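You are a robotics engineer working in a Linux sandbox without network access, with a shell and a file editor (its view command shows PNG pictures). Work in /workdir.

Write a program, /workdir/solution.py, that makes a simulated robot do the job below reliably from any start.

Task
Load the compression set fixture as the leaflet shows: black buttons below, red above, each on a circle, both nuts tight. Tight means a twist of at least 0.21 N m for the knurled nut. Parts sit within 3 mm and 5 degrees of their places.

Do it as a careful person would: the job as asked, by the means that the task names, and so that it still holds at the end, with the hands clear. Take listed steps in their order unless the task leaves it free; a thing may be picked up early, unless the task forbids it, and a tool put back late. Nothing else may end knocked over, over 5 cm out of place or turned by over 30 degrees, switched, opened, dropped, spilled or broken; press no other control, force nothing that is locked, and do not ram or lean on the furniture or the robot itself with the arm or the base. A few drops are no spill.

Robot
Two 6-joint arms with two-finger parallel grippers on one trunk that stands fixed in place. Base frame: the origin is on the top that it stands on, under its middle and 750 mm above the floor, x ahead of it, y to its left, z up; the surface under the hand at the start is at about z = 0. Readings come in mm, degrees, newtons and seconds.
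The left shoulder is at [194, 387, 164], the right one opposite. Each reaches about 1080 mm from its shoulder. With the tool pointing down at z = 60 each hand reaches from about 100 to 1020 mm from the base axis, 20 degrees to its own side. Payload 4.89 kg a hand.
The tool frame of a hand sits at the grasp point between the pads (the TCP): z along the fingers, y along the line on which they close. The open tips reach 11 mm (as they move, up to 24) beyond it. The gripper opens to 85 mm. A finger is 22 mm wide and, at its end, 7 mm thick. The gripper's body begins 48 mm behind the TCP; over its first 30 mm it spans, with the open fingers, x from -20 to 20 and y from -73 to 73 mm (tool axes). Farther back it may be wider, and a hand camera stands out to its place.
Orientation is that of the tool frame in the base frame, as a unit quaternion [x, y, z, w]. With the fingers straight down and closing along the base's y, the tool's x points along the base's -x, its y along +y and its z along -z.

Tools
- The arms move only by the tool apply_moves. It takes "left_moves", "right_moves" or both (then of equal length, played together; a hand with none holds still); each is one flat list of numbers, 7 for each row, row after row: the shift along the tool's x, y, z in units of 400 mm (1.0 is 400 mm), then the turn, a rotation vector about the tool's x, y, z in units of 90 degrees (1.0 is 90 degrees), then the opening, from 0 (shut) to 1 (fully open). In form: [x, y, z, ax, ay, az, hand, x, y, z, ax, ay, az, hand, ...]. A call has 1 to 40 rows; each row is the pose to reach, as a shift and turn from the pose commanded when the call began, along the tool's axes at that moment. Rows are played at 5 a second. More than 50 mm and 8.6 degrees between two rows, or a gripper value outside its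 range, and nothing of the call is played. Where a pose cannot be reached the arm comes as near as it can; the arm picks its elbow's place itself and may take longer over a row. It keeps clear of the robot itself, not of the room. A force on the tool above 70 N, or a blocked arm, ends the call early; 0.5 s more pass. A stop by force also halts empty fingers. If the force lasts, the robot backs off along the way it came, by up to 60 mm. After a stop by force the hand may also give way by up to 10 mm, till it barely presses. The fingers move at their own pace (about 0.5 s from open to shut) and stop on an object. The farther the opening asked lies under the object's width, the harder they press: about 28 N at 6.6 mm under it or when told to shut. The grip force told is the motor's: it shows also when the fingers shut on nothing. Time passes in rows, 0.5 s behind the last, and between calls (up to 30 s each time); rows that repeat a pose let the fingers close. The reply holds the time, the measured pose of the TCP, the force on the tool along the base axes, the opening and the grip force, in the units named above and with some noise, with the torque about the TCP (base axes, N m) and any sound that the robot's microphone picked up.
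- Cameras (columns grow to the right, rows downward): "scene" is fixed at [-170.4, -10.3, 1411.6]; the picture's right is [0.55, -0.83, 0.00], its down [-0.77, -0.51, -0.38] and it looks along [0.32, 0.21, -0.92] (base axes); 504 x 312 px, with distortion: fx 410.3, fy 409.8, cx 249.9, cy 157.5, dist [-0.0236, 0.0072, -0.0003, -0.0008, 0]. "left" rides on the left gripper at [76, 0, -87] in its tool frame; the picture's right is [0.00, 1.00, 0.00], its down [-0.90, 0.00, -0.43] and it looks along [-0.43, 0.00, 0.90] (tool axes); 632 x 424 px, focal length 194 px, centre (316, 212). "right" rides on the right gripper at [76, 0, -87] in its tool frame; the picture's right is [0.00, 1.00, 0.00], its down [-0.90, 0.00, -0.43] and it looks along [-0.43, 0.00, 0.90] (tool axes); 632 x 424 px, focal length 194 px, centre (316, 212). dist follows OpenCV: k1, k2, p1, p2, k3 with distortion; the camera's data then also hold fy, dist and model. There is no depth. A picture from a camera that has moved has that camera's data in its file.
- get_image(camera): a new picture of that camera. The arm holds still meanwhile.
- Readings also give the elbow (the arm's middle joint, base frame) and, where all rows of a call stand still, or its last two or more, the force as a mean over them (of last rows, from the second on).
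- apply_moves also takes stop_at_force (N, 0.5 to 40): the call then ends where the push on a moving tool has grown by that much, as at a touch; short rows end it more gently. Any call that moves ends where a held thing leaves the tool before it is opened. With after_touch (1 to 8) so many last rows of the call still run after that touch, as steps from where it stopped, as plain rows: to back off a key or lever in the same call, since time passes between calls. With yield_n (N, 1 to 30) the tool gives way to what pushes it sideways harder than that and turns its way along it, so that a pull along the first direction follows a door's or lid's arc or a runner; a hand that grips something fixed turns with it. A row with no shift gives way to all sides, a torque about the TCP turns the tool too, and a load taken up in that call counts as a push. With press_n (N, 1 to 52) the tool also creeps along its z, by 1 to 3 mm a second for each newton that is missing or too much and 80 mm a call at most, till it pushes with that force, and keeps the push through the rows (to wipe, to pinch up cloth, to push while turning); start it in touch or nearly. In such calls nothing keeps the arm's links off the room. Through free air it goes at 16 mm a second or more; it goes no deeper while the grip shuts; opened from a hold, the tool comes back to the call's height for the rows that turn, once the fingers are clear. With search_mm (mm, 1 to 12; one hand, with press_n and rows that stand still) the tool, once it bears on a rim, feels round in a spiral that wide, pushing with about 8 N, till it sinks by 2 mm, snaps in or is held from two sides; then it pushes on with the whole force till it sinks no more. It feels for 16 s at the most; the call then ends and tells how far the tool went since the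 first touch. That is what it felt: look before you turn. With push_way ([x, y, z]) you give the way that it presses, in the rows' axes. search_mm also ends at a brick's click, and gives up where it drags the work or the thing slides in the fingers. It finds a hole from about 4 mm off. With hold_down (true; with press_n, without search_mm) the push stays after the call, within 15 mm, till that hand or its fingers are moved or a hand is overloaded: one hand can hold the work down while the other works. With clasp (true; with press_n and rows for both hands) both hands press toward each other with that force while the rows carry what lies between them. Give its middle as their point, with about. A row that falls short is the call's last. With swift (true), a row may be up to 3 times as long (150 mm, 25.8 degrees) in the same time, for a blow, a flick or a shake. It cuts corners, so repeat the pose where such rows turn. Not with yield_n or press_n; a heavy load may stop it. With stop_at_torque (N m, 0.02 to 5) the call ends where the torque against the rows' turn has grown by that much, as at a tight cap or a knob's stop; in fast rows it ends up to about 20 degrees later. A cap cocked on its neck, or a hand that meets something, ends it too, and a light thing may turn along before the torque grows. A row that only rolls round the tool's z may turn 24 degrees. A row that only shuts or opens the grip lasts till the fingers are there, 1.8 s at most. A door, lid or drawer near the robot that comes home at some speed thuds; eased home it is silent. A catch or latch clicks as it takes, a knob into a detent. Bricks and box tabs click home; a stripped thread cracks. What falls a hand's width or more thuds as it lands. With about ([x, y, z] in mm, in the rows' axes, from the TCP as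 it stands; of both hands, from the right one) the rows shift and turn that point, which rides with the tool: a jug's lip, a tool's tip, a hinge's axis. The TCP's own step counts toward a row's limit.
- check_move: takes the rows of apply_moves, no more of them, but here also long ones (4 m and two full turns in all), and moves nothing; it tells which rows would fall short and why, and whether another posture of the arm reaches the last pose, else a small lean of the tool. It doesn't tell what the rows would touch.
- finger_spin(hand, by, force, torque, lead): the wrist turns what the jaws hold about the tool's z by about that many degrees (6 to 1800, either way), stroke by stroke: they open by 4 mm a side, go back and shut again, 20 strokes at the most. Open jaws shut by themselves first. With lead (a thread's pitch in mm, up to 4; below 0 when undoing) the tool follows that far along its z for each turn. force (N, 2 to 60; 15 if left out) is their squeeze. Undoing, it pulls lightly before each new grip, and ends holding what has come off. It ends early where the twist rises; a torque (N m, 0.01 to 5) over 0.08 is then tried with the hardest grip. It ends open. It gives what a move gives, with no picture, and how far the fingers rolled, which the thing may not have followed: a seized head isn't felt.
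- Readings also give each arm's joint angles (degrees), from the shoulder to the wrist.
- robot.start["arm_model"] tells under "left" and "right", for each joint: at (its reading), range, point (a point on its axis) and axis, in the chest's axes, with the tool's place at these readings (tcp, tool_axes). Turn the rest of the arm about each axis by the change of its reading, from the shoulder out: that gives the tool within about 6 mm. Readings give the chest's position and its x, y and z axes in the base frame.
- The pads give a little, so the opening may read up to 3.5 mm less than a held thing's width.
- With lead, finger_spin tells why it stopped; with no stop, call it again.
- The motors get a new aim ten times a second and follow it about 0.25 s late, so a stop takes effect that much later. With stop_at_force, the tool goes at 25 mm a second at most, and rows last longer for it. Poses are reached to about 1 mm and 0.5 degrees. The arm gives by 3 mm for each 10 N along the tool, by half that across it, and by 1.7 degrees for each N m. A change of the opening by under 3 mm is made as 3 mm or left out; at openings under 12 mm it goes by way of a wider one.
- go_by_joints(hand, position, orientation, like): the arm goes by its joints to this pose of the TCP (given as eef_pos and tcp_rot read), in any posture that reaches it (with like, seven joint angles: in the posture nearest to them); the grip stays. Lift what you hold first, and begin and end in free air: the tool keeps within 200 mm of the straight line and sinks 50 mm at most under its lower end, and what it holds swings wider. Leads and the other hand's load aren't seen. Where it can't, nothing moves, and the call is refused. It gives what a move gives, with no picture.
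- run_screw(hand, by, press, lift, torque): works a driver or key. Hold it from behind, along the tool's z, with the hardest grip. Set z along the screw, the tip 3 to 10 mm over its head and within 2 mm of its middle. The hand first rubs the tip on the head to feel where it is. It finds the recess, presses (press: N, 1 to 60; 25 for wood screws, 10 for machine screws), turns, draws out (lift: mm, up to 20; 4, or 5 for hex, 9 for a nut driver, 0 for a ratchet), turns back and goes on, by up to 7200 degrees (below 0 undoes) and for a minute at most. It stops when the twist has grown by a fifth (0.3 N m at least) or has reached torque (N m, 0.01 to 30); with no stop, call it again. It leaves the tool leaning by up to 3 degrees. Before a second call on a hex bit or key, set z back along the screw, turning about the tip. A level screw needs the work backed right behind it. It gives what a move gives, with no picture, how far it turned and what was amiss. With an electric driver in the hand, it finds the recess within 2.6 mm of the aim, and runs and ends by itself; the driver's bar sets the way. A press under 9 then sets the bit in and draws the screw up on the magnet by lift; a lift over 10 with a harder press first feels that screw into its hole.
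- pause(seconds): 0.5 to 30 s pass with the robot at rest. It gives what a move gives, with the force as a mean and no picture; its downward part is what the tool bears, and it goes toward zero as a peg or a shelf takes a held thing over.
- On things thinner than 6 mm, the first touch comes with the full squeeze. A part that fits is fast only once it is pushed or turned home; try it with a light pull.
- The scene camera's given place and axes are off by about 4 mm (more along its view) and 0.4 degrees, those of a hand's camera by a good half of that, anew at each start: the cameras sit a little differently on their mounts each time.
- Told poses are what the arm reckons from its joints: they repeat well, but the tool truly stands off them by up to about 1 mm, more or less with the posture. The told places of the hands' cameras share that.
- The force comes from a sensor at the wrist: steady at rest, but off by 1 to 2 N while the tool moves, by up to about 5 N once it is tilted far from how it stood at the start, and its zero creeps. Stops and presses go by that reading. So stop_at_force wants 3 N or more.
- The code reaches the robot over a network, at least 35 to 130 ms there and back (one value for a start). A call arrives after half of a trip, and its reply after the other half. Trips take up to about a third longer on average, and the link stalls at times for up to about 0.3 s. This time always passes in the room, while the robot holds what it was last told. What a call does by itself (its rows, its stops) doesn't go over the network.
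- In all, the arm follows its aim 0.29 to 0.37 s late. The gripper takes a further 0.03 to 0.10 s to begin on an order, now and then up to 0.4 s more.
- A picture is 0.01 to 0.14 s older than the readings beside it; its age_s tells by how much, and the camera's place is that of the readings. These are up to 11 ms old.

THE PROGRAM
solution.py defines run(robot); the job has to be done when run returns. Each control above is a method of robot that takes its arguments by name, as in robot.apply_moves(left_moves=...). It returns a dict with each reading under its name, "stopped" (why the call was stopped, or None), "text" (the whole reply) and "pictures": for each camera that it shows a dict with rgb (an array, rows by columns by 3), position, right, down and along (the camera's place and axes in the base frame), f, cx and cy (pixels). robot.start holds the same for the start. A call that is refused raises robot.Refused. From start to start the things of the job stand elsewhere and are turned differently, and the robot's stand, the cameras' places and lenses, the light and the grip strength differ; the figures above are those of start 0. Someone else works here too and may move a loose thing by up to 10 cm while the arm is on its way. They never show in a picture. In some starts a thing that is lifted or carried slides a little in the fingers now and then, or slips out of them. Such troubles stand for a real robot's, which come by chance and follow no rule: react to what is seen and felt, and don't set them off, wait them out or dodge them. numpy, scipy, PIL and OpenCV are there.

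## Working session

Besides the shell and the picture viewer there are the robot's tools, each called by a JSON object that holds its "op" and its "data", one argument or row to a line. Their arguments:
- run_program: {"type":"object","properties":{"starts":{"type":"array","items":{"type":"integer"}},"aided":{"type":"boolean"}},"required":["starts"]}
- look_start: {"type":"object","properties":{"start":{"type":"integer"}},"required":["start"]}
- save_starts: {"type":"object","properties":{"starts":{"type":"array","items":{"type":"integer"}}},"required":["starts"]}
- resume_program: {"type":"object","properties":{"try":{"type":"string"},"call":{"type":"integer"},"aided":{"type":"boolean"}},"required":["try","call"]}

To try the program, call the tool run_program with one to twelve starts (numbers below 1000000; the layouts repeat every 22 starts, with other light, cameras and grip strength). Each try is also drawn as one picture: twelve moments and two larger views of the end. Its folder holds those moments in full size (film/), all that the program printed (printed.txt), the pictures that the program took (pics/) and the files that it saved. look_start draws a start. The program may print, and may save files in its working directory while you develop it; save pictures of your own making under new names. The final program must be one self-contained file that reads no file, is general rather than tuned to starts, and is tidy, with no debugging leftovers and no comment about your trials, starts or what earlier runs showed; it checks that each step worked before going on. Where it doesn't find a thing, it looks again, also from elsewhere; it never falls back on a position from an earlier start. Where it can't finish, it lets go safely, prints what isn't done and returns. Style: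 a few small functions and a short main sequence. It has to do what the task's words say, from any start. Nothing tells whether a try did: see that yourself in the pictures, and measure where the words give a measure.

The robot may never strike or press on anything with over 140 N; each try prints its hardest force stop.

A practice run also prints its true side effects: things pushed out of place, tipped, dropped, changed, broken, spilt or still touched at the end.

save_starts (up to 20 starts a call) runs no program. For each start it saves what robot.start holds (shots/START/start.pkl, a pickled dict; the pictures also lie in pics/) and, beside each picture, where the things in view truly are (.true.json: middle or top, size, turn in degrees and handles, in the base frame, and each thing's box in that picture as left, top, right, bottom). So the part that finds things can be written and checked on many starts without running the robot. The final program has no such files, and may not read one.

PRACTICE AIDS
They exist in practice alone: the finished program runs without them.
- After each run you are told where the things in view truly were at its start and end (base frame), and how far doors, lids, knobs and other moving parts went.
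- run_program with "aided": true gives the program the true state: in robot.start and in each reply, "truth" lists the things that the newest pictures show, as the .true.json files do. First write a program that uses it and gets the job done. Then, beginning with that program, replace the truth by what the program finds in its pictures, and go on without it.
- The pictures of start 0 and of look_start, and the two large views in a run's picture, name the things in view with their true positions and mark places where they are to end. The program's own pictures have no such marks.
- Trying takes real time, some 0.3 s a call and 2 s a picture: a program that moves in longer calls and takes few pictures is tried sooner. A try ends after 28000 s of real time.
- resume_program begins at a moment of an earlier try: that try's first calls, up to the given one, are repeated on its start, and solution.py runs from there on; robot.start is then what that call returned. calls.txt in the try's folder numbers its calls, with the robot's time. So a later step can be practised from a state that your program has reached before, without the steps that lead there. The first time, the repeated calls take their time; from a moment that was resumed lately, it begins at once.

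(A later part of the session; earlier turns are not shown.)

```bash
cd /workdir && cat src/d_job.py
```

```text
# ---------------------------------------------------------------- the workplace

# The leaflet's order: each part's kind, its place along the base and the height of its underside.
STACK = ([("ring", at, 17.0) for at in STUDS] + [("black", at, 17.0) for at in CIRCLES] + [("platen", 0.0, 29.5)]
         + [("ring", at, 37.5) for at in STUDS] + [("red", at, 37.5) for at in CIRCLES] + [("platen", 0.0, 50.0)]
         + [("nut", at, 66.0) for at in STUDS])
PARK = {"left": (-351, 669, 430, 165, 0, 0), "right": (437, -286, 400, 0, 0, 0)}
LOOKOUTS = {"left": [(390, 450, 220, 0), (380, 620, 220, 0), (170, 660, 220, 60)],
            "right": [(530, 80, 330, 0), (350, 20, 220, 0), (190, 60, 220, 0), (200, 240, 220, 0), (370, 290, 220, 0)]}
LOOKOUT_CHANGES = [(0, 0, 0, 0), (30, 50, -50, 50), (30, -50, -50, -50)]
LOOK_DISTANCE = 80.0


class Workplace:
    """The two arms and all that is known to stand on the table."""

    def __init__(self, robot):
        self.arms = [Arm(robot, hand) for hand in ARM_FOOT]
        self.parts, self.loaded, self.base, self.barred = [], [], None, set()
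        self.furniture = [Thing("leaflet", np.array([440.0, y, 0])) for y in (-400, 0, 400, 800)]
        self.clutter = np.full(TABLE.shape[:2], 99.0)

    def other(self, arm):
        return self.arms[arm is self.arms[0]]

    def working_arm(self):
        return min(self.arms, key=lambda arm: arm.parked)

    def seat(self, step):
        kind, along, height = step
        return Thing(kind, self.base.foot + along * direction(self.base.yaw) + height * UP, self.base.yaw)

    def fixture(self):
        steps = [("base", 0, 0)] + [("stud", at, 0) for at in STUDS] + self.loaded
        return [self.seat(step) for step in steps] if self.base else []

    def deck(self):
        """The fixture's uppermost plate."""
        return [thing for thing in self.fixture() if thing.kind in LENGTH][-1]

    def obstacles(self):
        return self.parts + self.furniture + self.fixture()

    def loose(self, kind):
        return [part for part in self.parts if part.kind == kind]

    def lacks(self, kind):
        return len(self.loose(kind)) < sum(step[0] == kind for step in STACK[len(self.loaded):])

    def distance(self, points, things):
        cells = np.moveaxis(points[..., :2] - TABLE[0, 0, :2], -1, 0) / TABLE_STEP
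        clutter = outside(ndimage.map_coordinates(self.clutter, cells, order=1, cval=99) - 2, points[..., 2] - 28)
        return np.min([clutter] + [distance_to(thing, points) for thing in things], 0)

    def room(self, arm, poses, spheres, things):
        """For each pose, the least gap between arm and things, the gap to the trunk, and the slack in reach."""
        links, _, roll, slack = posture(arm.hand, poses)
        hand = carried(poses, spheres)
        both = np.concatenate([links, hand], 1)
        gap = np.min(self.distance(both[..., :3], things) - both[..., 3], 1)
        trunk = np.min(distance_to_trunk(hand[..., :3]) - hand[..., 3], 1)
        shoulder = np.min(np.linalg.norm(hand[..., :3] - links[:, :1, :3], axis=2) - hand[..., 3], 1) - 62
        return gap, np.minimum(trunk, shoulder), np.where(abs(roll) < 168, slack, -1)


def routes(place, arm, goal):
    """Free ways to the goal pose, best first."""
    start, things, found = arm.pose, place.obstacles(), []
    hub = ARM_FOOT[arm.hand] + {"left": [270, 10, 0], "right": [240, 540, 0]}[arm.hand]
    for height in (125, 220, 340):
        first, last = (np.r_[pose[:2], max(height, pose[2]), pose[3:]] for pose in (start, goal))
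        turned_first, turned_last = np.r_[first[:3], goal[3:]], np.r_[last[:3], start[3:]]
        via = np.r_[hub[:2], height]
        for middle in ([], [turned_first], [turned_last], [np.r_[via, start[3:]], np.r_[via, goal[3:]]]):
            stops = [start, first, *middle, last, goal]
            legs = [arc(arm.hand, a, b) for a, b in zip(stops, stops[1:]) if np.abs(a - b).max() > 3]
            path = np.vstack(legs + [goal])
            gap, trunk, slack = place.room(arm, np.vstack([path, (path[1:] + path[:-1]) / 2]), arm.spheres(), things)
            wound = np.abs([unwound(arm.hand, pose) - pose for pose in path[::3]]).max() > 90
            if min(gap.min(), trunk.min(), slack.min()) > 0 and not wound:
                found.append((len(path) + 30 * np.exp(-gap.min() / 8) + 60 * np.exp(-trunk.min() / 20), path))
    return [path for _, path in sorted(found, key=lambda route: route[0])]


def travel(place, arm, goal, onward=()):
    """Takes the arm to the goal, provided that it can also go onward from there."""
    for path in routes(place, arm, goal)[:3]:
        if arm.can_follow(np.vstack([path, *onward])):
            arm.parked = False
            if arm.play(path):
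                raise Trouble("the arm was stopped on its way")
            return True
    return False


def park(place, arm):
    if not (arm.parked or travel(place, arm, np.array(PARK[arm.hand], float))):
        raise Trouble(f"the {arm.hand} arm cannot get out of the way")
    arm.parked = True


# ---------------------------------------------------------------- finding things

def views_from(place, arm, lookouts):
    """Pictures from those of the lookouts (x, y, z and yaw) that the arm reaches."""
    park(place, place.other(arm))
    for lookout in lookouts:
        if travel(place, arm, unwound(arm.hand, np.r_[lookout, 0, 0])):
            yield arm.look()


def views_of_table(place, change):
    for arm in sorted(place.arms, key=lambda arm: arm.parked):
        arm.opening = FULLY_OPEN
        yield from views_from(place, arm, np.add(LOOKOUTS[arm.hand], change))


def views_of(place, arm, spot):
    """Pictures of a spot: from where the hand is, then from other sides."""
    yield arm.look()
    yaws = arm.pose[3] + np.array([90, -90, 0, 180, 45, -45])
    yield from views_from(place, arm, np.c_[spot + 45 * direction(yaws) + 110 * UP, yaws])


def survey(place):
    """Finds the base, the parts and whatever else stands on the table."""
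    views = []
    for change in LOOKOUT_CHANGES:
        views += views_of_table(place, change)
        plates = merge([plate for view in views for plate in find_plates(view)], 25)
        bases = [Thing("base", plate.foot * [1, 1, 0], plate.yaw) for plate in plates if plate.kind == "base"]
        place.parts = [Thing("platen", np.r_[plate.foot[:2], HEIGHT["rest"]], plate.yaw)
                       for plate in plates if plate.kind == "platen"]
        if bases and not place.lacks("platen"):
            break
    if not bases:
        raise Trouble("the fixture's base was not found")
    place.base = bases[0]
    place.furniture = find_leaflets(views) + [Thing("rest", part.foot * [1, 1, 0], part.yaw) for part in place.parts]
    place.parts += [part for part in merge([p for view in views for p in find_rounds(view)], 16) if is_loose(place, part)]
    place.clutter = find_clutter(views, place.parts)


def calibrate(place, arm):
    """Finds the camera's true mount by looking at the base, or else at a platen, from all round."""
    for plate in [place.base] + place.loose("platen"):
        heading = posture(arm.hand, np.r_[plate.top, 0, 0, 0][None])[1][0]
        turns = ((0, 200), (-135, 125), (-45, 125), (45, 125), (135, 125), (135, 200))
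        views = list(views_from(place, arm, [np.r_[plate.foot[:2], z, heading + roll] for roll, z in turns]))
        result = len(views) > 2 and adjust_camera(views, plate)
        if result:
            arm.mount = result[0]
            place.base = result[1] if plate is place.base else place.base
            return


def is_loose(place, part):
    """Whether a round part could stand as it was seen, on the table or on a plate, and is not yet loaded."""
    others = [thing for thing in place.obstacles() if thing.kind in LENGTH or thing.kind == "leaflet"] + place.fixture()
    borne = part.foot[2] == 0 or any(distance_to(thing, part.foot - UP) < 0 for thing in others)
    return borne and all(distance_to(thing, part.foot + 9 * UP) > 8 for thing in others)


def notice(place, view):
    """Brings the loose parts up to date with a picture; gives those that it shows."""
    levels = {0.0} | {round(plate.top[2], 1) for plate in [place.deck()] + place.loose("platen") if view.shows(plate.top)}
    seen = [part for z in levels for part in find_rounds(view, z) if is_loose(place, part)]
    seen += [plate for plate in find_plates(view, 15.0) if plate.kind == "platen" and flat(plate.foot - place.base.foot) > 40]
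    seen = merge([part for part in seen if flat(part.foot - view.eye) < view.eye[2]], 16)
    place.parts = seen + [old for old in place.parts if all(flat(old.foot - new.foot) > 16 for new in seen)]
    return seen


def search(place, kind):
    """Looks round the hand, then over the whole table, till no part of the kind is lacking."""
    arm = place.working_arm()
    nearby = views_of(place, arm, arm.pose[:3] * [1, 1, 0])
    for view in chain(nearby, *(views_of_table(place, change) for change in LOOKOUT_CHANGES)):
        notice(place, view)
        if not place.lacks(kind):
            return


def see_fixture(place, view):
    """Takes the base's place from the circles or the two rings on its uppermost plate, if the picture shows them."""
    z = place.deck().top[2]
    fits = [fit_circles(view, np.r_[plate.foot[:2], z], turn(plate.yaw * UP))
            for plate in find_plates(view, z) if abs(plate.top[2] - z) < 2.5]
    rings = [part.foot for part in find_rounds(view, z) if part.kind == "ring"]
    marks = [(middle, axes[:, 0]) for middle, axes, _ in fits]
    marks += [((a + b) / 2, a - b) for a, b in combinations(rings, 2) if abs(flat(a - b) - 2 * STUDS[1]) < 2.5]
    for middle, along in marks[:1]:
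        place.base = Thing("base", middle * [1, 1, 0], place.base.yaw + wrap(bearing(along) - place.base.yaw, 180))
    return bool(marks)


def see_held_platen(arm):
    """Finds how the platen lies in the hand; it may have slid down or tipped."""
    view, axes = arm.look(), arm.axes @ arm.held_axes
    top = arm.pose[:3] + arm.axes @ arm.held_foot + HEIGHT["platen"] * axes[:, 2]
    fits = [fit_circles(view, top - slide * UP, axes, 5, 5, (7, 5, 3, 2.5, 2.5)) for slide in (0, 4, 8, 12)]
    top, axes, support = max(fits, key=lambda fit: fit[2])
    if support > 0.55:
        arm.held_foot, arm.held_axes = (top - HEIGHT["platen"] * axes[:, 2] - arm.pose[:3]) @ arm.axes, arm.axes.T @ axes


# ---------------------------------------------------------------- picking

UPRIGHT = (0, 0)
LEANS = [UPRIGHT] + [(sign * pitch, 0) for pitch in (12, 24, 36, 48) for sign in (-1, 1)]
SPIN_SWEEP = range(-150, 46, 15)


def grasp_pose(part, yaw, lean, tips=1.5):
    """The pose at which the shut fingers hold the part where it stands, their tips so far above its underside."""
    pose = np.r_[part.foot, yaw, lean]
    axes, pitch = tool_axes(pose), np.radians(lean[0])
    end = tips + PAD_HALF_WIDTH * abs(np.sin(pitch))
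    towards_corner = np.clip(15 * pitch, -8, 8) * np.cos(pitch) * direction(yaw)
    return shifted(pose, end * UP - towards_corner - fingertip(WIDTH[part.kind] - 2) * axes[:, 2])


def stances(place, arm, part, lean):
    """Costs and poses at which the arm could hold the part where it stands, best first."""
    yaws = part.yaw + np.arange(0, 360, 180 if part.kind == "platen" else 15)
    poses = np.array([unwound(arm.hand, grasp_pose(part, yaw, lean)) for yaw in yaws])
    above = [np.array([backed_off(pose, back) for pose in poses]) for back in (0, 15, 35, LOOK_DISTANCE)]
    things = [t for t in place.obstacles() if t.kind == "leaflet"
              or t.top[2] > part.foot[2] + 3 and (t.kind != part.kind or flat(t.foot - part.foot) > 8)]
    gap, trunk, slack = np.min([place.room(arm, p, hand_spheres(WIDTH[part.kind] + JAW_PLAY), things) for p in above], 0)
    cost = (np.abs(lean).sum() / 6 + 8 * np.exp(-gap / 4) + 10 * np.exp(-trunk / 20) + 3 * np.exp(-slack / 10)
            + (posture(arm.hand, poses)[2] / 130) ** 2 + abs(poses[:, 3] - arm.pose[3]) / 400 + 4 * arm.parked)
    free = np.flatnonzero((gap > 1) & (trunk > 0) & (slack > 0))
    return [(cost[i], poses[i]) for i in free[np.argsort(cost[free])]]


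def seat_stances(place, arm, seat, lean):
    """The stances at a seat; a nut wants an upright hand with room to turn."""
    if (arm, lean) in place.barred or seat.kind == "nut" and lean != UPRIGHT:
        return []
    ways = stances(place, arm, seat, lean)
    if seat.kind == "nut":
        free = np.array([pose[3] for _, pose in ways])
        ways = [(cost + 2 * sum(abs(free - pose[3] - by).min() > 1 for by in SPIN_SWEEP), pose) for cost, pose in ways]
    return sorted(ways, key=lambda way: way[0])


def hover(place, arm, poses):
    """Takes the arm to a look's distance before the first of the poses that it can reach, and gives that pose."""
    park(place, place.other(arm))
    for pose in poses[:30]:
        start = backed_off(pose, LOOK_DISTANCE)
        if np.abs(start - arm.pose).max() < 8 or travel(place, arm, start, onward=[straight(start, pose, 20)]):
            return pose
    return None


def choose_grip(place, step):
    """Brings a hand before a part for the step; grips that cannot also reach the seat come last."""
    plans = []
    for arm in place.arms:
        onward = {lean: seat_stances(place, arm, place.seat(step), lean) for lean in LEANS}
        for part in place.loose(step[0]):
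            on_fixture = distance_to(place.deck(), part.foot) < 1
            ways = [(cost + (onward[lean][0][0] if onward[lean] else 40) - 50 * on_fixture, pose)
                    for lean in LEANS for cost, pose in stances(place, arm, part, lean)[:8]]
            plans += [(sorted(ways, key=lambda way: way[0]), arm, part, onward)] if ways else []
    for ways, arm, part, onward in sorted(plans, key=lambda plan: plan[0][0][0]):
        arm.opening = WIDTH[part.kind] + JAW_PLAY
        pose = hover(place, arm, [pose for _, pose in ways])
        if pose is not None:
            return arm, part, pose, bool(onward[tuple(pose[4:])])
    raise Trouble(f"no {step[0]} was found within reach")


def look_closely(place, arm, part):
    """The part as the hand's camera now shows it."""
    place.parts.remove(part)
    for view in views_of(place, arm, part.foot):
        for seen in notice(place, view):
            if seen.kind == part.kind and flat(seen.foot - part.foot) < 8:
                return seen
        if not place.lacks(part.kind):
            break
    raise Trouble(f"a {part.kind} is not where it was")


def fetch(place, step):
    """Picks up a part for the step; gives the arm that holds it and the hand's lean."""
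    if place.lacks(step[0]):
        search(place, step[0])
    arm, part, pose, direct = choose_grip(place, step)
    part, lean = look_closely(place, arm, part), tuple(pose[4:])
    yaw = pose[3] + wrap(part.yaw - pose[3], 180) if part.kind == "platen" else pose[3]
    pose = grasp_pose(part, yaw, lean, tips=-5 if part.kind == "platen" and part.foot[2] > 11 and direct else 1.5)
    if hover(place, arm, [pose]) is None:
        raise Trouble(f"a {part.kind} cannot be reached")
    place.parts.remove(part)
    arm.go(backed_off(pose, 26))
    if arm.go(pose, step=5, stop_at_force=8):
        raise Trouble(f"something is in the way of a {part.kind}")
    arm.grip(part)
    arm.go(backed_off(pose, LOOK_DISTANCE))
    return arm, lean


# ---------------------------------------------------------------- placing

SLIDE = 12.0  # how far down a part may have slid in the fingers
PECKS = np.vstack([np.zeros((3, 3)), 1.2 * direction(np.arange(0, 360, 60)), 2.4 * direction(np.arange(0, 360, 40))])


def pose_for(arm, seat, pose):
    """The pose near the given one that stands the held part on the seat."""
    yaw = bearing((tool_axes(pose) @ arm.held_axes)[:, 0])
    yaw += wrap(seat.yaw - yaw, 180) if seat.kind == "platen" else 0
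    axes = turn(yaw * UP) @ arm.held_axes.T
    return pose_of(arm.hand, seat.foot - axes @ arm.held_foot, axes)


def pecks(arm, pose):
    """Lowers the held part on a stud's end again and again, round about the pose; yields how far it sank."""
    height = SLIDE
    for offset in PECKS:
        arm.go(shifted(pose, offset + height * UP))
        for _ in range(2):
            if not arm.go(shifted(pose, offset - 6 * UP), step=1, stop_at_force=6):
                break
        sunk = pose[2] - arm.pose[2]
        height = max(-sunk, 0) + 3
        yield sunk


def takes_thread(arm):
    """Turns the held nut under light pressure, and tries it with a pull."""
    arm.go(arm.pose - 120 * YAW, press_n=4)
    return arm.go(shifted(arm.pose, 8 * UP), step=1, stop_at_force=9)


def lower(arm, pose):
    """Lowers the held part till it rests on something, at about the pose."""
    arm.go(shifted(pose, SLIDE * UP), step=4, stop_at_force=8)
    for _ in range(3):
        if not arm.go(shifted(pose, -4 * UP), step=1.5, stop_at_force=5):
            raise Trouble(f"a {arm.held.kind} found nothing to rest on")
        if arm.pose[2] < pose[2] + 1.5:
            return
    if arm.pose[2] > pose[2] + SLIDE + 3:
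        raise Trouble(f"a {arm.held.kind} does not go down")


def put(arm, seat, pose, on_stud=False):
    """From its hover, the hand brings the part to the seat, lets go and backs off."""
    if seat.kind == "platen":
        see_held_platen(arm)
    pose = pose_for(arm, seat, pose)
    if on_stud:
        tries = pecks(arm, shifted(pose, (HEIGHT["stud"] - seat.foot[2]) * UP))
        if not any(takes_thread(arm) if seat.kind == "nut" else sunk > 3.5 for sunk in tries):
            raise Trouble(f"a {seat.kind} does not go on its stud")
        pose = np.r_[arm.pose[:2], pose[2], arm.pose[3], pose[4:]]
    else:
        arm.go(shifted(pose, (SLIDE + 10) * UP))
    if not (on_stud and seat.kind == "nut"):
        lower(arm, pose)
    arm.release()
    arm.go(backed_off(pose, LOOK_DISTANCE))


def hover_at_seat(place, arm, step, lean):
    seat = place.seat(step)
    pose = hover(place, arm, [pose_for(arm, seat, pose) for _, pose in seat_stances(place, arm, seat, lean)])
    if pose is None:
        place.barred.add((arm, lean))
        raise Trouble(f"the seat of a {seat.kind} cannot be reached")
    return pose


def deliver(place, step, arm, lean):
    """Puts the held part on its seat, as the fixture now stands, and checks that it sits there."""
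    hover_at_seat(place, arm, step, lean)
    any(see_fixture(place, view) for view in views_of(place, arm, place.deck().top))
    seat = place.seat(step)
    put(arm, seat, hover_at_seat(place, arm, step, lean), on_stud=seat.kind in ("ring", "platen", "nut"))
    place.loaded.append(step)
    part, fixture_seen = seat if seat.kind == "platen" else None, False
    for view in views_of(place, arm, place.deck().top):
        part, fixture_seen = part or fit_round(view, seat.kind, seat.foot), see_fixture(place, view) or fixture_seen
        if part and fixture_seen:
            break
    if seat.kind in ("black", "red", "ring") and flat((part or seat).foot - place.seat(step).foot) > 2:
        place.loaded.pop()
        raise Trouble(f"a {seat.kind} is off its place")


def free_spots(place, kind):
    """Places on the table, between the arms, with room for a part and the fingers; score is that room."""
    cells = TABLE[::5, ::5].reshape(-1, 3)
    cells = cells[(flat(cells - ARM_FOOT["left"]) > 275) & (flat(cells - ARM_FOOT["right"]) < 880)
                  & (abs(cells[:, 0] - 290) < 140) & (cells[:, 1] > -40)]
    for yaw in range(0, 180, 15) if kind == "platen" else [0]:
        spine = np.linspace(-1, 1, 9)[:, None, None] * direction(yaw) * (LENGTH.get(kind, WIDTH[kind]) - WIDTH[kind] / 2) / 2
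        rooms = place.distance(cells + spine + UP, place.obstacles()).min(0) - WIDTH[kind] / 2
        yield from (Thing(kind, cell, yaw, room) for cell, room in zip(cells, rooms) if room > 12)


def set_aside(place, arm):
    """Puts the held part where the other arm reaches it too, or else back where it was."""
    part, lean = arm.held, tuple(np.round(arm.pose[4:] / 12) * 12)
    tips_clear = part.kind != "platen" or arm.held_foot[2] > fingertip(arm.gap)
    spots = sorted(free_spots(place, part.kind), key=lambda spot: flat(spot.foot - arm.pose[:3]) / 20 - min(spot.score, 45))
    shared = (spot for spot in spots[:80] if tips_clear and stances(place, place.other(arm), spot, UPRIGHT))
    for spot in chain(shared, [part]):
        pose = hover(place, arm, [pose_for(arm, spot, pose) for _, pose in stances(place, arm, spot, lean)[:3]])
        if pose is not None:
            put(arm, spot, pose)
            place.parts.append(spot)
            return
    raise Trouble(f"there is no free spot for a {part.kind}")


def regroup(place):
    """After a step that failed: lifts the hand clear, empties it and takes a fresh look."""
    arm = place.working_arm()
    rise = max(125 - arm.pose[2], 0)
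    if arm.held:
        arm.go(shifted(arm.pose, rise * UP), step=5, stop_at_force=25)
        set_aside(place, arm)
    else:
        arm.release()
        arm.go(backed_off(arm.pose, min(rise, LOOK_DISTANCE)))
    notice(place, arm.look())


def load(place, step):
    """Brings one part to its seat, beginning anew after a mishap or to change the grip."""
    place.barred.clear()
    for tries_left in reversed(range(8)):
        try:
            return deliver(place, step, *fetch(place, step))
        except Trouble:
            if not tries_left:
                raise
        try:
            regroup(place)
        except Trouble:
            regroup(place)


# ---------------------------------------------------------------- tightening

PITCH, TWIST = 1.5, 0.3  # the studs' pitch, and the twist in N m that the nuts are tightened to


def spin(place, step):
    """Runs a nut down by its knurl; gives its new height and whether it was tight already."""
    seat = place.seat(step)
    plans = [(seat_stances(place, arm, seat, UPRIGHT), arm) for arm in place.arms]
    for ways, arm in sorted((plan for plan in plans if plan[0]), key=lambda plan: plan[0][0][0]):
        arm.opening = WIDTH["nut"] + JAW_PLAY
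        pose = hover(place, arm, [pose for _, pose in ways])
        if pose is not None:
            break
    else:
        raise Trouble("a nut cannot be reached")
    pose = grasp_pose(fit_round(arm.look(), "nut", seat.foot) or seat, pose[3], UPRIGHT, tips=5)
    arm.go(backed_off(pose, 26))
    arm.go(pose, step=5, stop_at_force=8)
    reply = arm.read(arm.robot.finger_spin(hand=arm.hand, by=1700, lead=PITCH, torque=TWIST))
    rolled = abs(float(re.search(r"fingers rolled: (\S+)", reply["text"])[1]))
    arm.go(backed_off(arm.pose, LOOK_DISTANCE))
    return step[2] - PITCH * rolled / 360, "torque asked" in reply["text"] and rolled < 60


def tighten(place):
    """Works the two nuts by turns, so that the platens stay level, till neither turns any more."""
    place.barred.clear()
    tight = []
    for i in [-1, -2] * 7:
        height, unmoved = spin(place, place.loaded[i])
        place.loaded[i] = (*place.loaded[i][:2], height)
        tight.append(unmoved)
        if tight[-2:] == [True, True]:
            return
    raise Trouble("the nuts do not come tight")


# ---------------------------------------------------------------- the job

def stand_back(place):
    """Sets down whatever is still held and takes the hands away."""
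    arm = place.working_arm()
    if arm.held:
        arm.go(np.r_[arm.pose[:2], 15, arm.pose[3:]], step=3, stop_at_force=6)
    arm.release()
    arm.go(backed_off(arm.pose, max(150 - arm.pose[2], 0)))
    park(place, arm)


def run(robot):
    place = Workplace(robot)
    try:
        survey(place)
        for arm in reversed(place.arms):
            calibrate(place, arm)
        for step in STACK:
            load(place, step)
        tighten(place)
    except (Trouble, robot.Refused) as trouble:
        print(f"Not finished, with {len(place.loaded)} of {len(STACK)} parts on the fixture: {trouble}.")
    with suppress(Trouble, robot.Refused):
        stand_back(place)
```

```bash
cd /workdir && cat src/a_vision.py src/z_dev.py
```

```text
"""Loads the compression set fixture: rings, black buttons, platen, rings, red buttons, platen, nuts.

Lengths are in mm and angles in degrees, in the base frame unless a comment says otherwise.
"""
import re
from contextlib import suppress
from dataclasses import dataclass
from itertools import chain, combinations

import cv2
import numpy as np
from scipy import ndimage
from scipy.spatial.transform import Rotation

# ---------------------------------------------------------------- the kit

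# Tubes and shells belong to the neighbouring kit; they are known so as not to pass for rings and nuts.
WIDTH = {"ring": 24.0, "black": 29.0, "red": 29.0, "nut": 32.0, "platen": 50.0, "base": 80.0,
         "stud": 10.0, "rest": 96.0, "tube": 19.0, "shell": 36.0}
HEIGHT = {"ring": 9.4, "black": 12.5, "red": 12.5, "nut": 18.0, "platen": 8.0, "base": 17.0,
          "stud": 68.0, "rest": 14.0, "tube": 24.0, "shell": 24.0}
LENGTH = {"platen": 188.0, "base": 200.0, "rest": 112.0}
CIRCLES, CIRCLE_RADIUS = (-40.0, 0.0, 40.0), 16.15
STUDS = (-76.0, 76.0)
LEAFLET_WIDTH, LEAFLET_DEPTH, LEAFLET_HEIGHT, LEAFLET_SLOPE = 420.0, 193.0, 265.0, 63.0
UP = np.array([0.0, 0.0, 1.0])


@dataclass(eq=False)
class Thing:
    """A part, given by the middle of its underside; a leaflet, by the middle of its front edge."""
    kind: str
    foot: np.ndarray
    yaw: float = 0.0
    score: float = 1.0

    @property
    def top(self):
        return self.foot + HEIGHT[self.kind] * UP


def direction(yaw):
    a = np.radians(yaw)
    return np.stack([np.cos(a), np.sin(a), 0 * a], -1)


def bearing(v):
    return np.degrees(np.arctan2(v[..., 1], v[..., 0]))


def wrap(angle, period=360):
    return (angle + period / 2) % period - period / 2


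def flat(v):
    return np.hypot(v[..., 0], v[..., 1])


def turn(rotvec):
    return Rotation.from_rotvec(rotvec, degrees=True).as_matrix()


# ---------------------------------------------------------------- pictures

class View:
    """A hand camera's picture; mount is the camera's correction (shift, turn) in its own axes.

    The camera's place is reckoned from the TCP, so that what it sees shares the arm's own error.
    """
    FINGER_ROW, FROM_TCP = 228, np.array([0.0, -31.2, -111.2])

    def __init__(self, picture, tcp, opening, mount):
        self.picture, self.tcp, self.opening = picture, tcp, opening
        self.remount(mount)
        r, g, b = np.moveaxis(picture["rgb"].astype(np.float32) + 12, -1, 0)
        table = [np.median(c[:self.FINGER_ROW]) for c in (r, g, r / g, g / b)]
        self.grey = (r + g + b) / (3 * table[1])
        self.yellow = np.log(g / b / table[3])
        redness = np.log(r / g / table[2])
        dark = np.clip(1.6 * (0.85 - r / table[0]), 0, 1) * np.clip(2 - 5 * np.maximum(redness, self.yellow), 0, 1)
        brass = np.clip(2.2 * self.yellow, 0, 1) * np.clip(2.5 - 6 * redness, 0, 1)
        self.likeness = {"black": dark, "nut": dark, "shell": dark, "ring": brass, "tube": brass,
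                         "red": np.clip(1.4 * redness, 0, 1)}

    def remount(self, mount):
        axes = np.column_stack([self.picture[k] for k in ("right", "down", "along")])
        self.eye = self.tcp + axes @ (self.FROM_TCP + mount[:3])
        self.axes = axes @ turn(mount[3:])

    def pixels(self, points):
        q = (points - self.eye) @ self.axes
        centre = np.array([self.picture["cx"], self.picture["cy"]]) - 0.5
        return q[..., :2] / np.maximum(q[..., 2:], 1) * self.picture["f"] + centre

    def sample(self, image, points):
        uv = self.pixels(points)
        return ndimage.map_coordinates(image, [uv[..., 1], uv[..., 0]], order=1, mode="nearest")

    def shows(self, points):
        """Whether points lie in the part of the picture that the fingers leave free."""
        u, v = np.moveaxis(self.pixels(points), -1, 0)
        side = abs(u - self.picture["cx"])
        free = self.FINGER_ROW + 0.55 * np.maximum(side - 100, 0) + 90 * (side < 0.75 * self.opening - 8)
        return (side < self.picture["cx"] - 2) & (v > 1) & (v < free)

    def grid(self, z, step):
        """A level grid of points under the camera."""
        span = np.arange(-1.3, 1.3, step / (self.eye[2] - z)) * (self.eye[2] - z)
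        x, y = np.meshgrid(self.eye[0] + span, self.eye[1] + span, indexing="ij")
        return np.stack([x, y, np.full_like(x, z)], -1)

    def pixel_size(self, point):
        return np.linalg.norm(point - self.eye) / self.picture["f"]


def peaks(score, size, least):
    found = np.argwhere((score == ndimage.maximum_filter(score, size)) & (score > least))
    return sorted(map(tuple, found), key=lambda at: -score[at])


def trace(view, image, points, normals, reach, line=False, axis=UP):
    """Looks along the normals for a falling edge or a dark line.

    Gives each offset, its contrast, and how the offset changes with a shift of its point.
    """
    steps = np.linspace(-reach, reach, 41)
    pitch, pixel = steps[1] - steps[0], view.pixel_size(points.mean(0))
    profile = view.sample(image, points[:, None] + steps[:, None] * normals[:, None])
    sigma = 0.7 * pixel / pitch
    response = ndimage.gaussian_filter1d(profile - profile.mean(1, keepdims=True), sigma,
                                         order=2 if line else 1, mode="nearest")
    response *= sigma ** 2 / profile.mean(1, keepdims=True) if line else -sigma
    best = response[:, 1:-1].argmax(1) + 1
    low, mid, high = (response[np.arange(len(best)), best + k] for k in (-1, 0, 1))
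    offset = steps[best] + pitch * np.clip(0.5 * (high - low) / np.maximum(2 * mid - low - high, 1e-9), -1, 1)
    slope = np.cross(np.cross(axis, normals), points - view.eye)
    return offset, mid, slope / np.sum(slope * normals, 1, keepdims=True)


def robust_solve(rows, values, spread, noise, prior=0.0):
    """Least squares that ignores outliers; the unknowns are expected within spread of prior."""
    x = np.zeros(rows.shape[1])
    stiffness = (noise / np.asarray(spread, float)) ** 2
    for scale in (8, 4, 2, 1, 1, 1):
        weighted = rows.T / (1 + ((rows @ x - values) / (scale * noise)) ** 2) ** 2
        x = np.linalg.solve(weighted @ rows + np.diag(stiffness), weighted @ values + stiffness * prior)
    return x, np.abs(rows @ x - values)


def merge(things, distance):
    """Joins sightings of the same thing: the best one gives the place, and their scores add up."""
    joined = []
    for thing in sorted(things, key=lambda t: -t.score):
        twin = next((t for t in joined if t.kind == thing.kind and flat(t.foot - thing.foot) < distance), None)
        if twin:
            twin.score += thing.score
        else:
            joined.append(thing)
    return [t for t in joined if not any(o.score > t.score and flat(o.foot - t.foot) < distance for o in joined)]


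# ---------------------------------------------------------------- round parts

def fit_round(view, kind, foot):
    """Fits the outline of an upright part near foot; gives None unless it looks like its kind."""
    normals = direction(np.arange(0, 360, 7.5))
    pixel = view.pixel_size(foot)
    radius = WIDTH[kind] / 2 - 0.4 * pixel  # the bright table bleeds over an edge
    for reach in (8, 4, 1.5 + 1.5 * pixel):
        points = foot + radius * normals
        points[:, 2] += HEIGHT[kind] * (np.sum((points - view.eye) * normals, 1) > 0)
        offset, contrast, _ = trace(view, view.likeness[kind], points, normals, reach)
        seen = (contrast > 0.025) & view.shows(points)
        x, miss = robust_solve(np.c_[normals[:, :2], np.ones(len(normals))][seen], offset[seen], [9, 9, 0.3], 0.5)
        foot = foot + [x[0], x[1], 0]
    support = np.sum(miss < 0.4 + 0.4 * pixel) / len(normals)
    thing = Thing(kind, foot, score=(support - 0.5) / pixel / (1 + x[2] ** 2))
    if support > 0.68 and abs(x[2]) < 0.6 + 0.25 * pixel and face_matches(view, thing):
        return thing
    return None


def face_matches(view, thing):
    """Buttons carry white lettering; nuts and rings have a bore in a broad face."""
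    def face(image, radii):
        return view.sample(image, thing.top + np.array(radii)[:, None, None] * direction(np.arange(0, 360, 15)))

    rim = np.array([0.7, 0.8]) * WIDTH[thing.kind] / 2
    lettering = np.percentile(face(view.grey, [2, 4, 6, 8]), 85) - np.median(face(view.grey, rim))
    filled = np.percentile(face(view.likeness[thing.kind], rim), 30)
    if thing.kind == "black":
        return filled > 0.3 and lettering > 0.3
    if thing.kind == "nut":
        return filled > 0.3 and lettering < 0.3
    return filled > 0.15


def find_rounds(view, z=0.0):
    """All buttons, rings and nuts that the picture shows standing at height z."""
    step, found = 2.0, []
    grid = view.grid(z + 7, step)
    shown = view.shows(grid)
    for kind, image in view.likeness.items():
        plan, sigma = view.sample(image, grid), WIDTH[kind] / 3.5 / step
        blob = ndimage.gaussian_filter(plan, sigma) - ndimage.gaussian_filter(plan, 1.6 * sigma)
        for at in peaks(blob * shown, 7, 0.03 if kind == "ring" else 0.08)[:30]:
            found.append(fit_round(view, kind, grid[at] - 7 * UP))
    return merge([t for t in found if t], 12)


# ---------------------------------------------------------------- base and platens

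def trace_circles(view, middle, axes, reach):
    """Measures the three printed circles against a plate's pose: points, offsets, slopes."""
    normals = np.tile(direction(np.arange(0, 360, 6)), (3, 1)) @ axes.T
    points = middle + np.repeat(CIRCLES, 60)[:, None] * axes[:, 0] + CIRCLE_RADIUS * normals
    offset, contrast, slope = trace(view, view.grey, points, normals, reach, line=True, axis=axes[:, 2])
    seen = contrast > 0.008
    return points[seen], offset[seen], slope[seen]


def rigid_rows(points, slope, pivot):
    return np.c_[slope, np.radians(np.cross(points - pivot, slope))]


def fit_circles(view, middle, axes, lift=0.01, lean=0.001, reaches=(3.5, 2.5, 2.5)):
    """Refines a plate's pose; lift and lean are how freely it may rise and tilt. Also gives the share seen."""
    for reach in reaches:
        points, offset, slope = trace_circles(view, middle, axes, reach)
        x, miss = robust_solve(rigid_rows(points, slope, middle), offset, [5, 5, lift, lean, lean, 5], 0.3)
        middle, axes = middle + x[:3], turn(x[3:]) @ axes
    return middle, axes, np.sum(miss < 0.45 * view.pixel_size(middle)) / 180


def side_contrast(view, middle, axes, kind):
    """How clearly a plate's two long edges show where they would be for that kind."""
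    along = middle + np.linspace(-90, 90, 37)[:, None] * axes[:, 0]
    total = 0
    for side in (-axes[:, 1], axes[:, 1]):
        inner, outer = (along + (WIDTH[kind] / 2 + d) * side for d in (-2, 2))
        total += np.median(sum(abs(view.sample(i, inner) - view.sample(i, outer)) for i in (view.grey, view.yellow)))
    return total


def find_plates(view, z=20.0):
    """The bare base and platens with their tops near height z, by their rows of three circles."""
    grid = view.grid(z, 1.0)
    plan = np.log(view.sample(view.grey, grid))
    lines = np.clip(cv2.morphologyEx(cv2.GaussianBlur(plan, (0, 0), 0.7), cv2.MORPH_BLACKHAT, np.ones((6, 6))), 0, 0.1)
    gap = np.abs(np.hypot(*np.mgrid[-22:23, -22:23]) - CIRCLE_RADIUS)
    on, off = gap < 1.2, (gap > 3) & (gap < 5.5)
    score = cv2.filter2D(lines, -1, on / on.sum() - off / off.sum()) * view.shows(grid)
    centres = np.array([grid[at] for at in peaks(score, 21, 0.02)[:30]]).reshape(-1, 3)
    found = []
    for i, j in np.argwhere(np.triu(np.abs(flat(centres[:, None] - centres) - 2 * CIRCLES[2]) < 5)):
        middle, axes = (centres[i] + centres[j]) / 2, turn(bearing(centres[j] - centres[i]) * UP)
        middle, axes, support = fit_circles(view, middle, axes, lift=5, lean=2)
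        if support > 0.7:
            kind = max(("base", "platen"), key=lambda k: side_contrast(view, middle, axes, k))
            found.append(Thing(kind, middle - HEIGHT[kind] * UP, bearing(axes[:, 0]), support / view.pixel_size(middle)))
    return merge(found, 25)


def adjust_camera(views, plate):
    """Solves for the camera's mount and a plate's place together, from pictures at several yaws."""
    mount, middle, yaw = np.zeros(6), plate.top, plate.yaw
    for reach in (7, 5, 3, 2.5, 2.5):
        rows, offsets = [], []
        for view in views:
            view.remount(mount)
            points, offset, slope = trace_circles(view, middle, turn(yaw * UP), reach)
            camera = -rigid_rows(points, slope, view.eye) @ np.kron(np.eye(2), view.axes)
            rows.append(np.c_[camera, rigid_rows(points, slope, middle)[:, [0, 1, 5]]])
            offsets.append(offset)
        x, miss = robust_solve(np.vstack(rows), np.hstack(offsets), [0.7] * 3 + [0.1] * 3 + [9] * 3, 0.3,
                               np.r_[-mount, 0, 0, 0])
        mount, middle, yaw = mount + x[:6], middle + [x[6], x[7], 0], yaw + x[8]
    found = Thing(plate.kind, middle - HEIGHT[plate.kind] * UP, yaw)
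    return (mount, found) if np.sum(miss < 0.45) > 90 * len(views) else None


# ---------------------------------------------------------------- the table

TABLE_STEP = 3.0
TABLE = np.stack(np.meshgrid(np.arange(0, 660, TABLE_STEP), np.arange(-600, 900, TABLE_STEP), [0.0],
                             indexing="ij"), -1)[:, :, 0]


def find_leaflets(views):
    """The standing leaflets, by the long straight edge where the yellowish table meets white card."""
    votes, count = 0, 0
    for view in views:
        near, far = TABLE - [7, 0, 0], TABLE + [4, 0, 0]
        paler = view.sample(view.yellow, near) - view.sample(view.yellow, far)
        plain = (view.sample(view.grey, far) > 0.5) & (view.sample(view.yellow, near) < 0.2)
        shown = view.shows(far) & view.shows(near)
        votes, count = votes + shown * (np.clip(paler / 0.06, -1, 1) * plain - 0.4), count + shown
    edge = (votes / np.maximum(count, 1)).astype(np.float32)
    yaws = np.arange(-20, 20.1, 1.0)
    offsets = np.moveaxis(np.mgrid[-30:31, -75:76, 0:1], 0, -1)[:, :, 0] * TABLE_STEP
    scores = []
    for yaw in yaws:
        line = np.exp(-(offsets @ direction(yaw) / 4) ** 2) * (abs(offsets @ direction(yaw + 90)) < LEAFLET_WIDTH / 2)
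        scores.append(cv2.filter2D(edge, -1, line / line.sum(), borderType=cv2.BORDER_CONSTANT))
    best, which = np.max(scores, 0), np.argmax(scores, 0)
    found = merge([Thing("leaflet", TABLE[at], yaws[which[at]], best[at]) for at in peaks(best, 31, 0.17)], 300)
    return [align_sides(views, leaflet) for leaflet in found]


def align_sides(views, leaflet):
    """Shifts a leaflet along its front edge to where its two sloping sides show."""
    across, slope = direction(leaflet.yaw + 90), np.radians(LEAFLET_SLOPE)
    rising = np.cos(slope) * direction(leaflet.yaw) + np.sin(slope) * UP
    shifts, total = np.arange(-60, 60.0), 0
    for side in (-across, across):
        edge = leaflet.foot + LEAFLET_WIDTH / 2 * side + np.arange(5, 280, 8)[:, None] * rising
        edges = edge + shifts[:, None, None] * across
        for view in views:
            step = abs(view.sample(view.grey, edges + 2 * side) - view.sample(view.grey, edges - 2 * side))
            tint = view.sample(view.yellow, edges + 3 * side) - view.sample(view.yellow, edges - 3 * side)
            total += np.sum((np.minimum(step, 0.08) + np.clip(tint, -0.1, 0.1)) * view.shows(edge), 1)
    return Thing("leaflet", leaflet.foot + shifts[np.argmax(total)] * across, leaflet.yaw, leaflet.score)


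def find_clutter(views, parts):
    """For each cell of the table, the distance to the nearest thing on it that is not one of parts."""
    least = np.full(TABLE.shape[:2], 2.0)
    for view in views:
        odd = view.sample(np.max(list(view.likeness.values()), 0), TABLE + 6 * UP)
        least = np.where(view.shows(TABLE + 6 * UP) & (flat(TABLE - view.eye) < view.eye[2]), np.minimum(least, odd), least)
    taken = (least > 0.5) & (least < 2)
    for part in parts:
        taken &= flat(TABLE - part.foot) > WIDTH[part.kind] / 2 + 9
    return ndimage.distance_transform_edt(~ndimage.binary_opening(taken, np.ones((2, 2)))) * TABLE_STEP


# ================= development harness (not part of the final program) =================
import pickle as _pk, time as _tm, traceback as _tb, functools as _ft
np.set_printoptions(suppress=True, precision=2, linewidth=220)
TRACED = 'survey calibrate adjust_camera load fetch deliver put hover park set_aside look_closely search regroup see_fixture see_held_platen takes_thread lower spin stand_back'.split()
_L = []; _P = []; _depth = [0]
def _say(*a):
    _L.append('  ' * _depth[0] + ' '.join(str(x) for x in a))
def _fmt(x):
    if isinstance(x, Thing): return f"{x.kind}{x.foot.round(2)}y{x.yaw:.1f}"
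    if isinstance(x, Arm): return x.hand
    if isinstance(x, (Workplace, View)): return ''
    if isinstance(x, np.ndarray): return str(x.round(2)) if x.size <= 9 else f'arr{x.shape}'
    if isinstance(x, (list, tuple)): return '(' + ','.join(_fmt(y) for y in x) + ')' if len(x) < 5 else f'list{len(x)}'
    if isinstance(x, float): return f'{x:.2f}'
    return str(x)
_stack = []
def _trace(name):
    if name not in globals(): return
    f = globals()[name]
    @_ft.wraps(f)
    def g(*a, **k):
        n = len(_L); _say('>', name, *[_fmt(x) for x in a]); _depth[0] += 1; _stack.append((name, [_pk.loads(_pk.dumps(x.__dict__)) if isinstance(x, Thing) else x if isinstance(x,(tuple,str,np.ndarray)) else None for x in a]))
        try: r = f(*a, **k)
        except Trouble as e:
            if not getattr(e,'told',0): _say('!! TROUBLE', e); e.told = 1
            raise
        finally: _depth[0] -= 1; _stack.pop()
        if name == 'see_fixture' and r: r0 = r; r = a[0].base
        if name == 'see_held_platen': _say('held', a[0].held_foot, Rotation.from_matrix(a[0].axes @ a[0].held_axes).as_euler('ZYX', degrees=True))
        if len(_L) == n + 1:
            if name == 'park': _L.pop()
            else: _L[-1] += ' -> ' + _fmt(r)
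        else: _say('<', name, _fmt(r))
        return bool(r) if name == 'see_fixture' else r
    globals()[name] = g
for _n in TRACED: _trace(_n)
class _Spy:
    def __init__(s, r): s.r = r; s.start = r.start; s.Refused = r.Refused; s.n = 0; s.t = r.start['time']; s.place = None; s.last = dict(r.start)
    def __getattr__(s, name):
        def call(**k):
            s.n += 1
            try: o = getattr(s.r, name)(**k)
            except s.Refused as e:
                _say(f'#{s.n}', name, 'REFUSED', e); raise
            if name == 'finger_spin' and not hasattr(_Spy, 'k'): _Spy.k = 1; _say([(a, b) for a, b in o.items() if not a.startswith(('left', 'right', 'text', 'pictures', 'truth','chest'))])
            h = k.get('hand') or k.get('camera') or ('left' if 'left_moves' in k else 'right')
            opt = {a: b for a, b in k.items() if not a.endswith('_moves')}
            if name == 'get_image':
                arm = [a for a in s.place.arms if a.hand == h][0]; p = dict(o['pictures'][h]); p['rgb'] = cv2.imencode('.png', p['rgb'])[1]
                _P.append(dict(n=s.n, hand=h, pic=p, truth=o.get('truth'), pose=arm.pose, gap=arm.gap, mount=arm.mount, stack=list(_stack), loaded=len(s.place.loaded),
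                               held=arm.held and (arm.held.kind, arm.held_foot, arm.held_axes), base=s.place.base and dict(s.place.base.__dict__)))
                _say(f'#{s.n} pic', len(_P) - 1)
            elif name == 'check_move':
                if 'short' in o['text']: _say(f'#{s.n} check', o['text'][:20], o['text'][o['text'].find('(row'):][:90])
            else:
                s.t = o['time']; e = Rotation.from_matrix(Rotation.from_quat(o[h + '_tcp_rot']).as_matrix() @ DOWN).as_euler('ZYX', degrees=True)
                _say(f'#{s.n} t{s.t:.0f}', name if name != 'apply_moves' else f"{h[0]}{len(k[h + '_moves']) // 7}", opt or '', o[h + '_eef_pos'], e.round(1), 'F', o[h + '_contact_force'], 'T', o[h + '_ft_torque'], 'w', o[h + '_opening'], o[h + '_grip_force'], 
                     *[l.replace('; the commanded pose is now the measured one','').replace('the force on the tool changed by as much as was asked','force') for l in o['text'].split('\n') if not l.startswith(('time', 'left_', 'right_', 'chest', 'left j', 'right j')) and l.strip()])
            return o
        return call
_run = run; _init = Workplace.__init__
def run(robot):
    spy = _Spy(robot); t0 = _tm.time()
    def init(self, r): _init(self, r); spy.place = self
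    Workplace.__init__ = init
    try: _run(spy)
    except Exception: _say(_tb.format_exc()); print(_tb.format_exc()[-600:])
    finally:
        print(f'loaded {len(spy.place.loaded)} sim {spy.t:.0f}s calls {spy.n} pics {len(_P)} real {_tm.time() - t0:.0f}s')
        open('log.txt', 'w').write('\n'.join(_L) + '\n'); _pk.dump(_P, open('pics.pkl', 'wb'))
```

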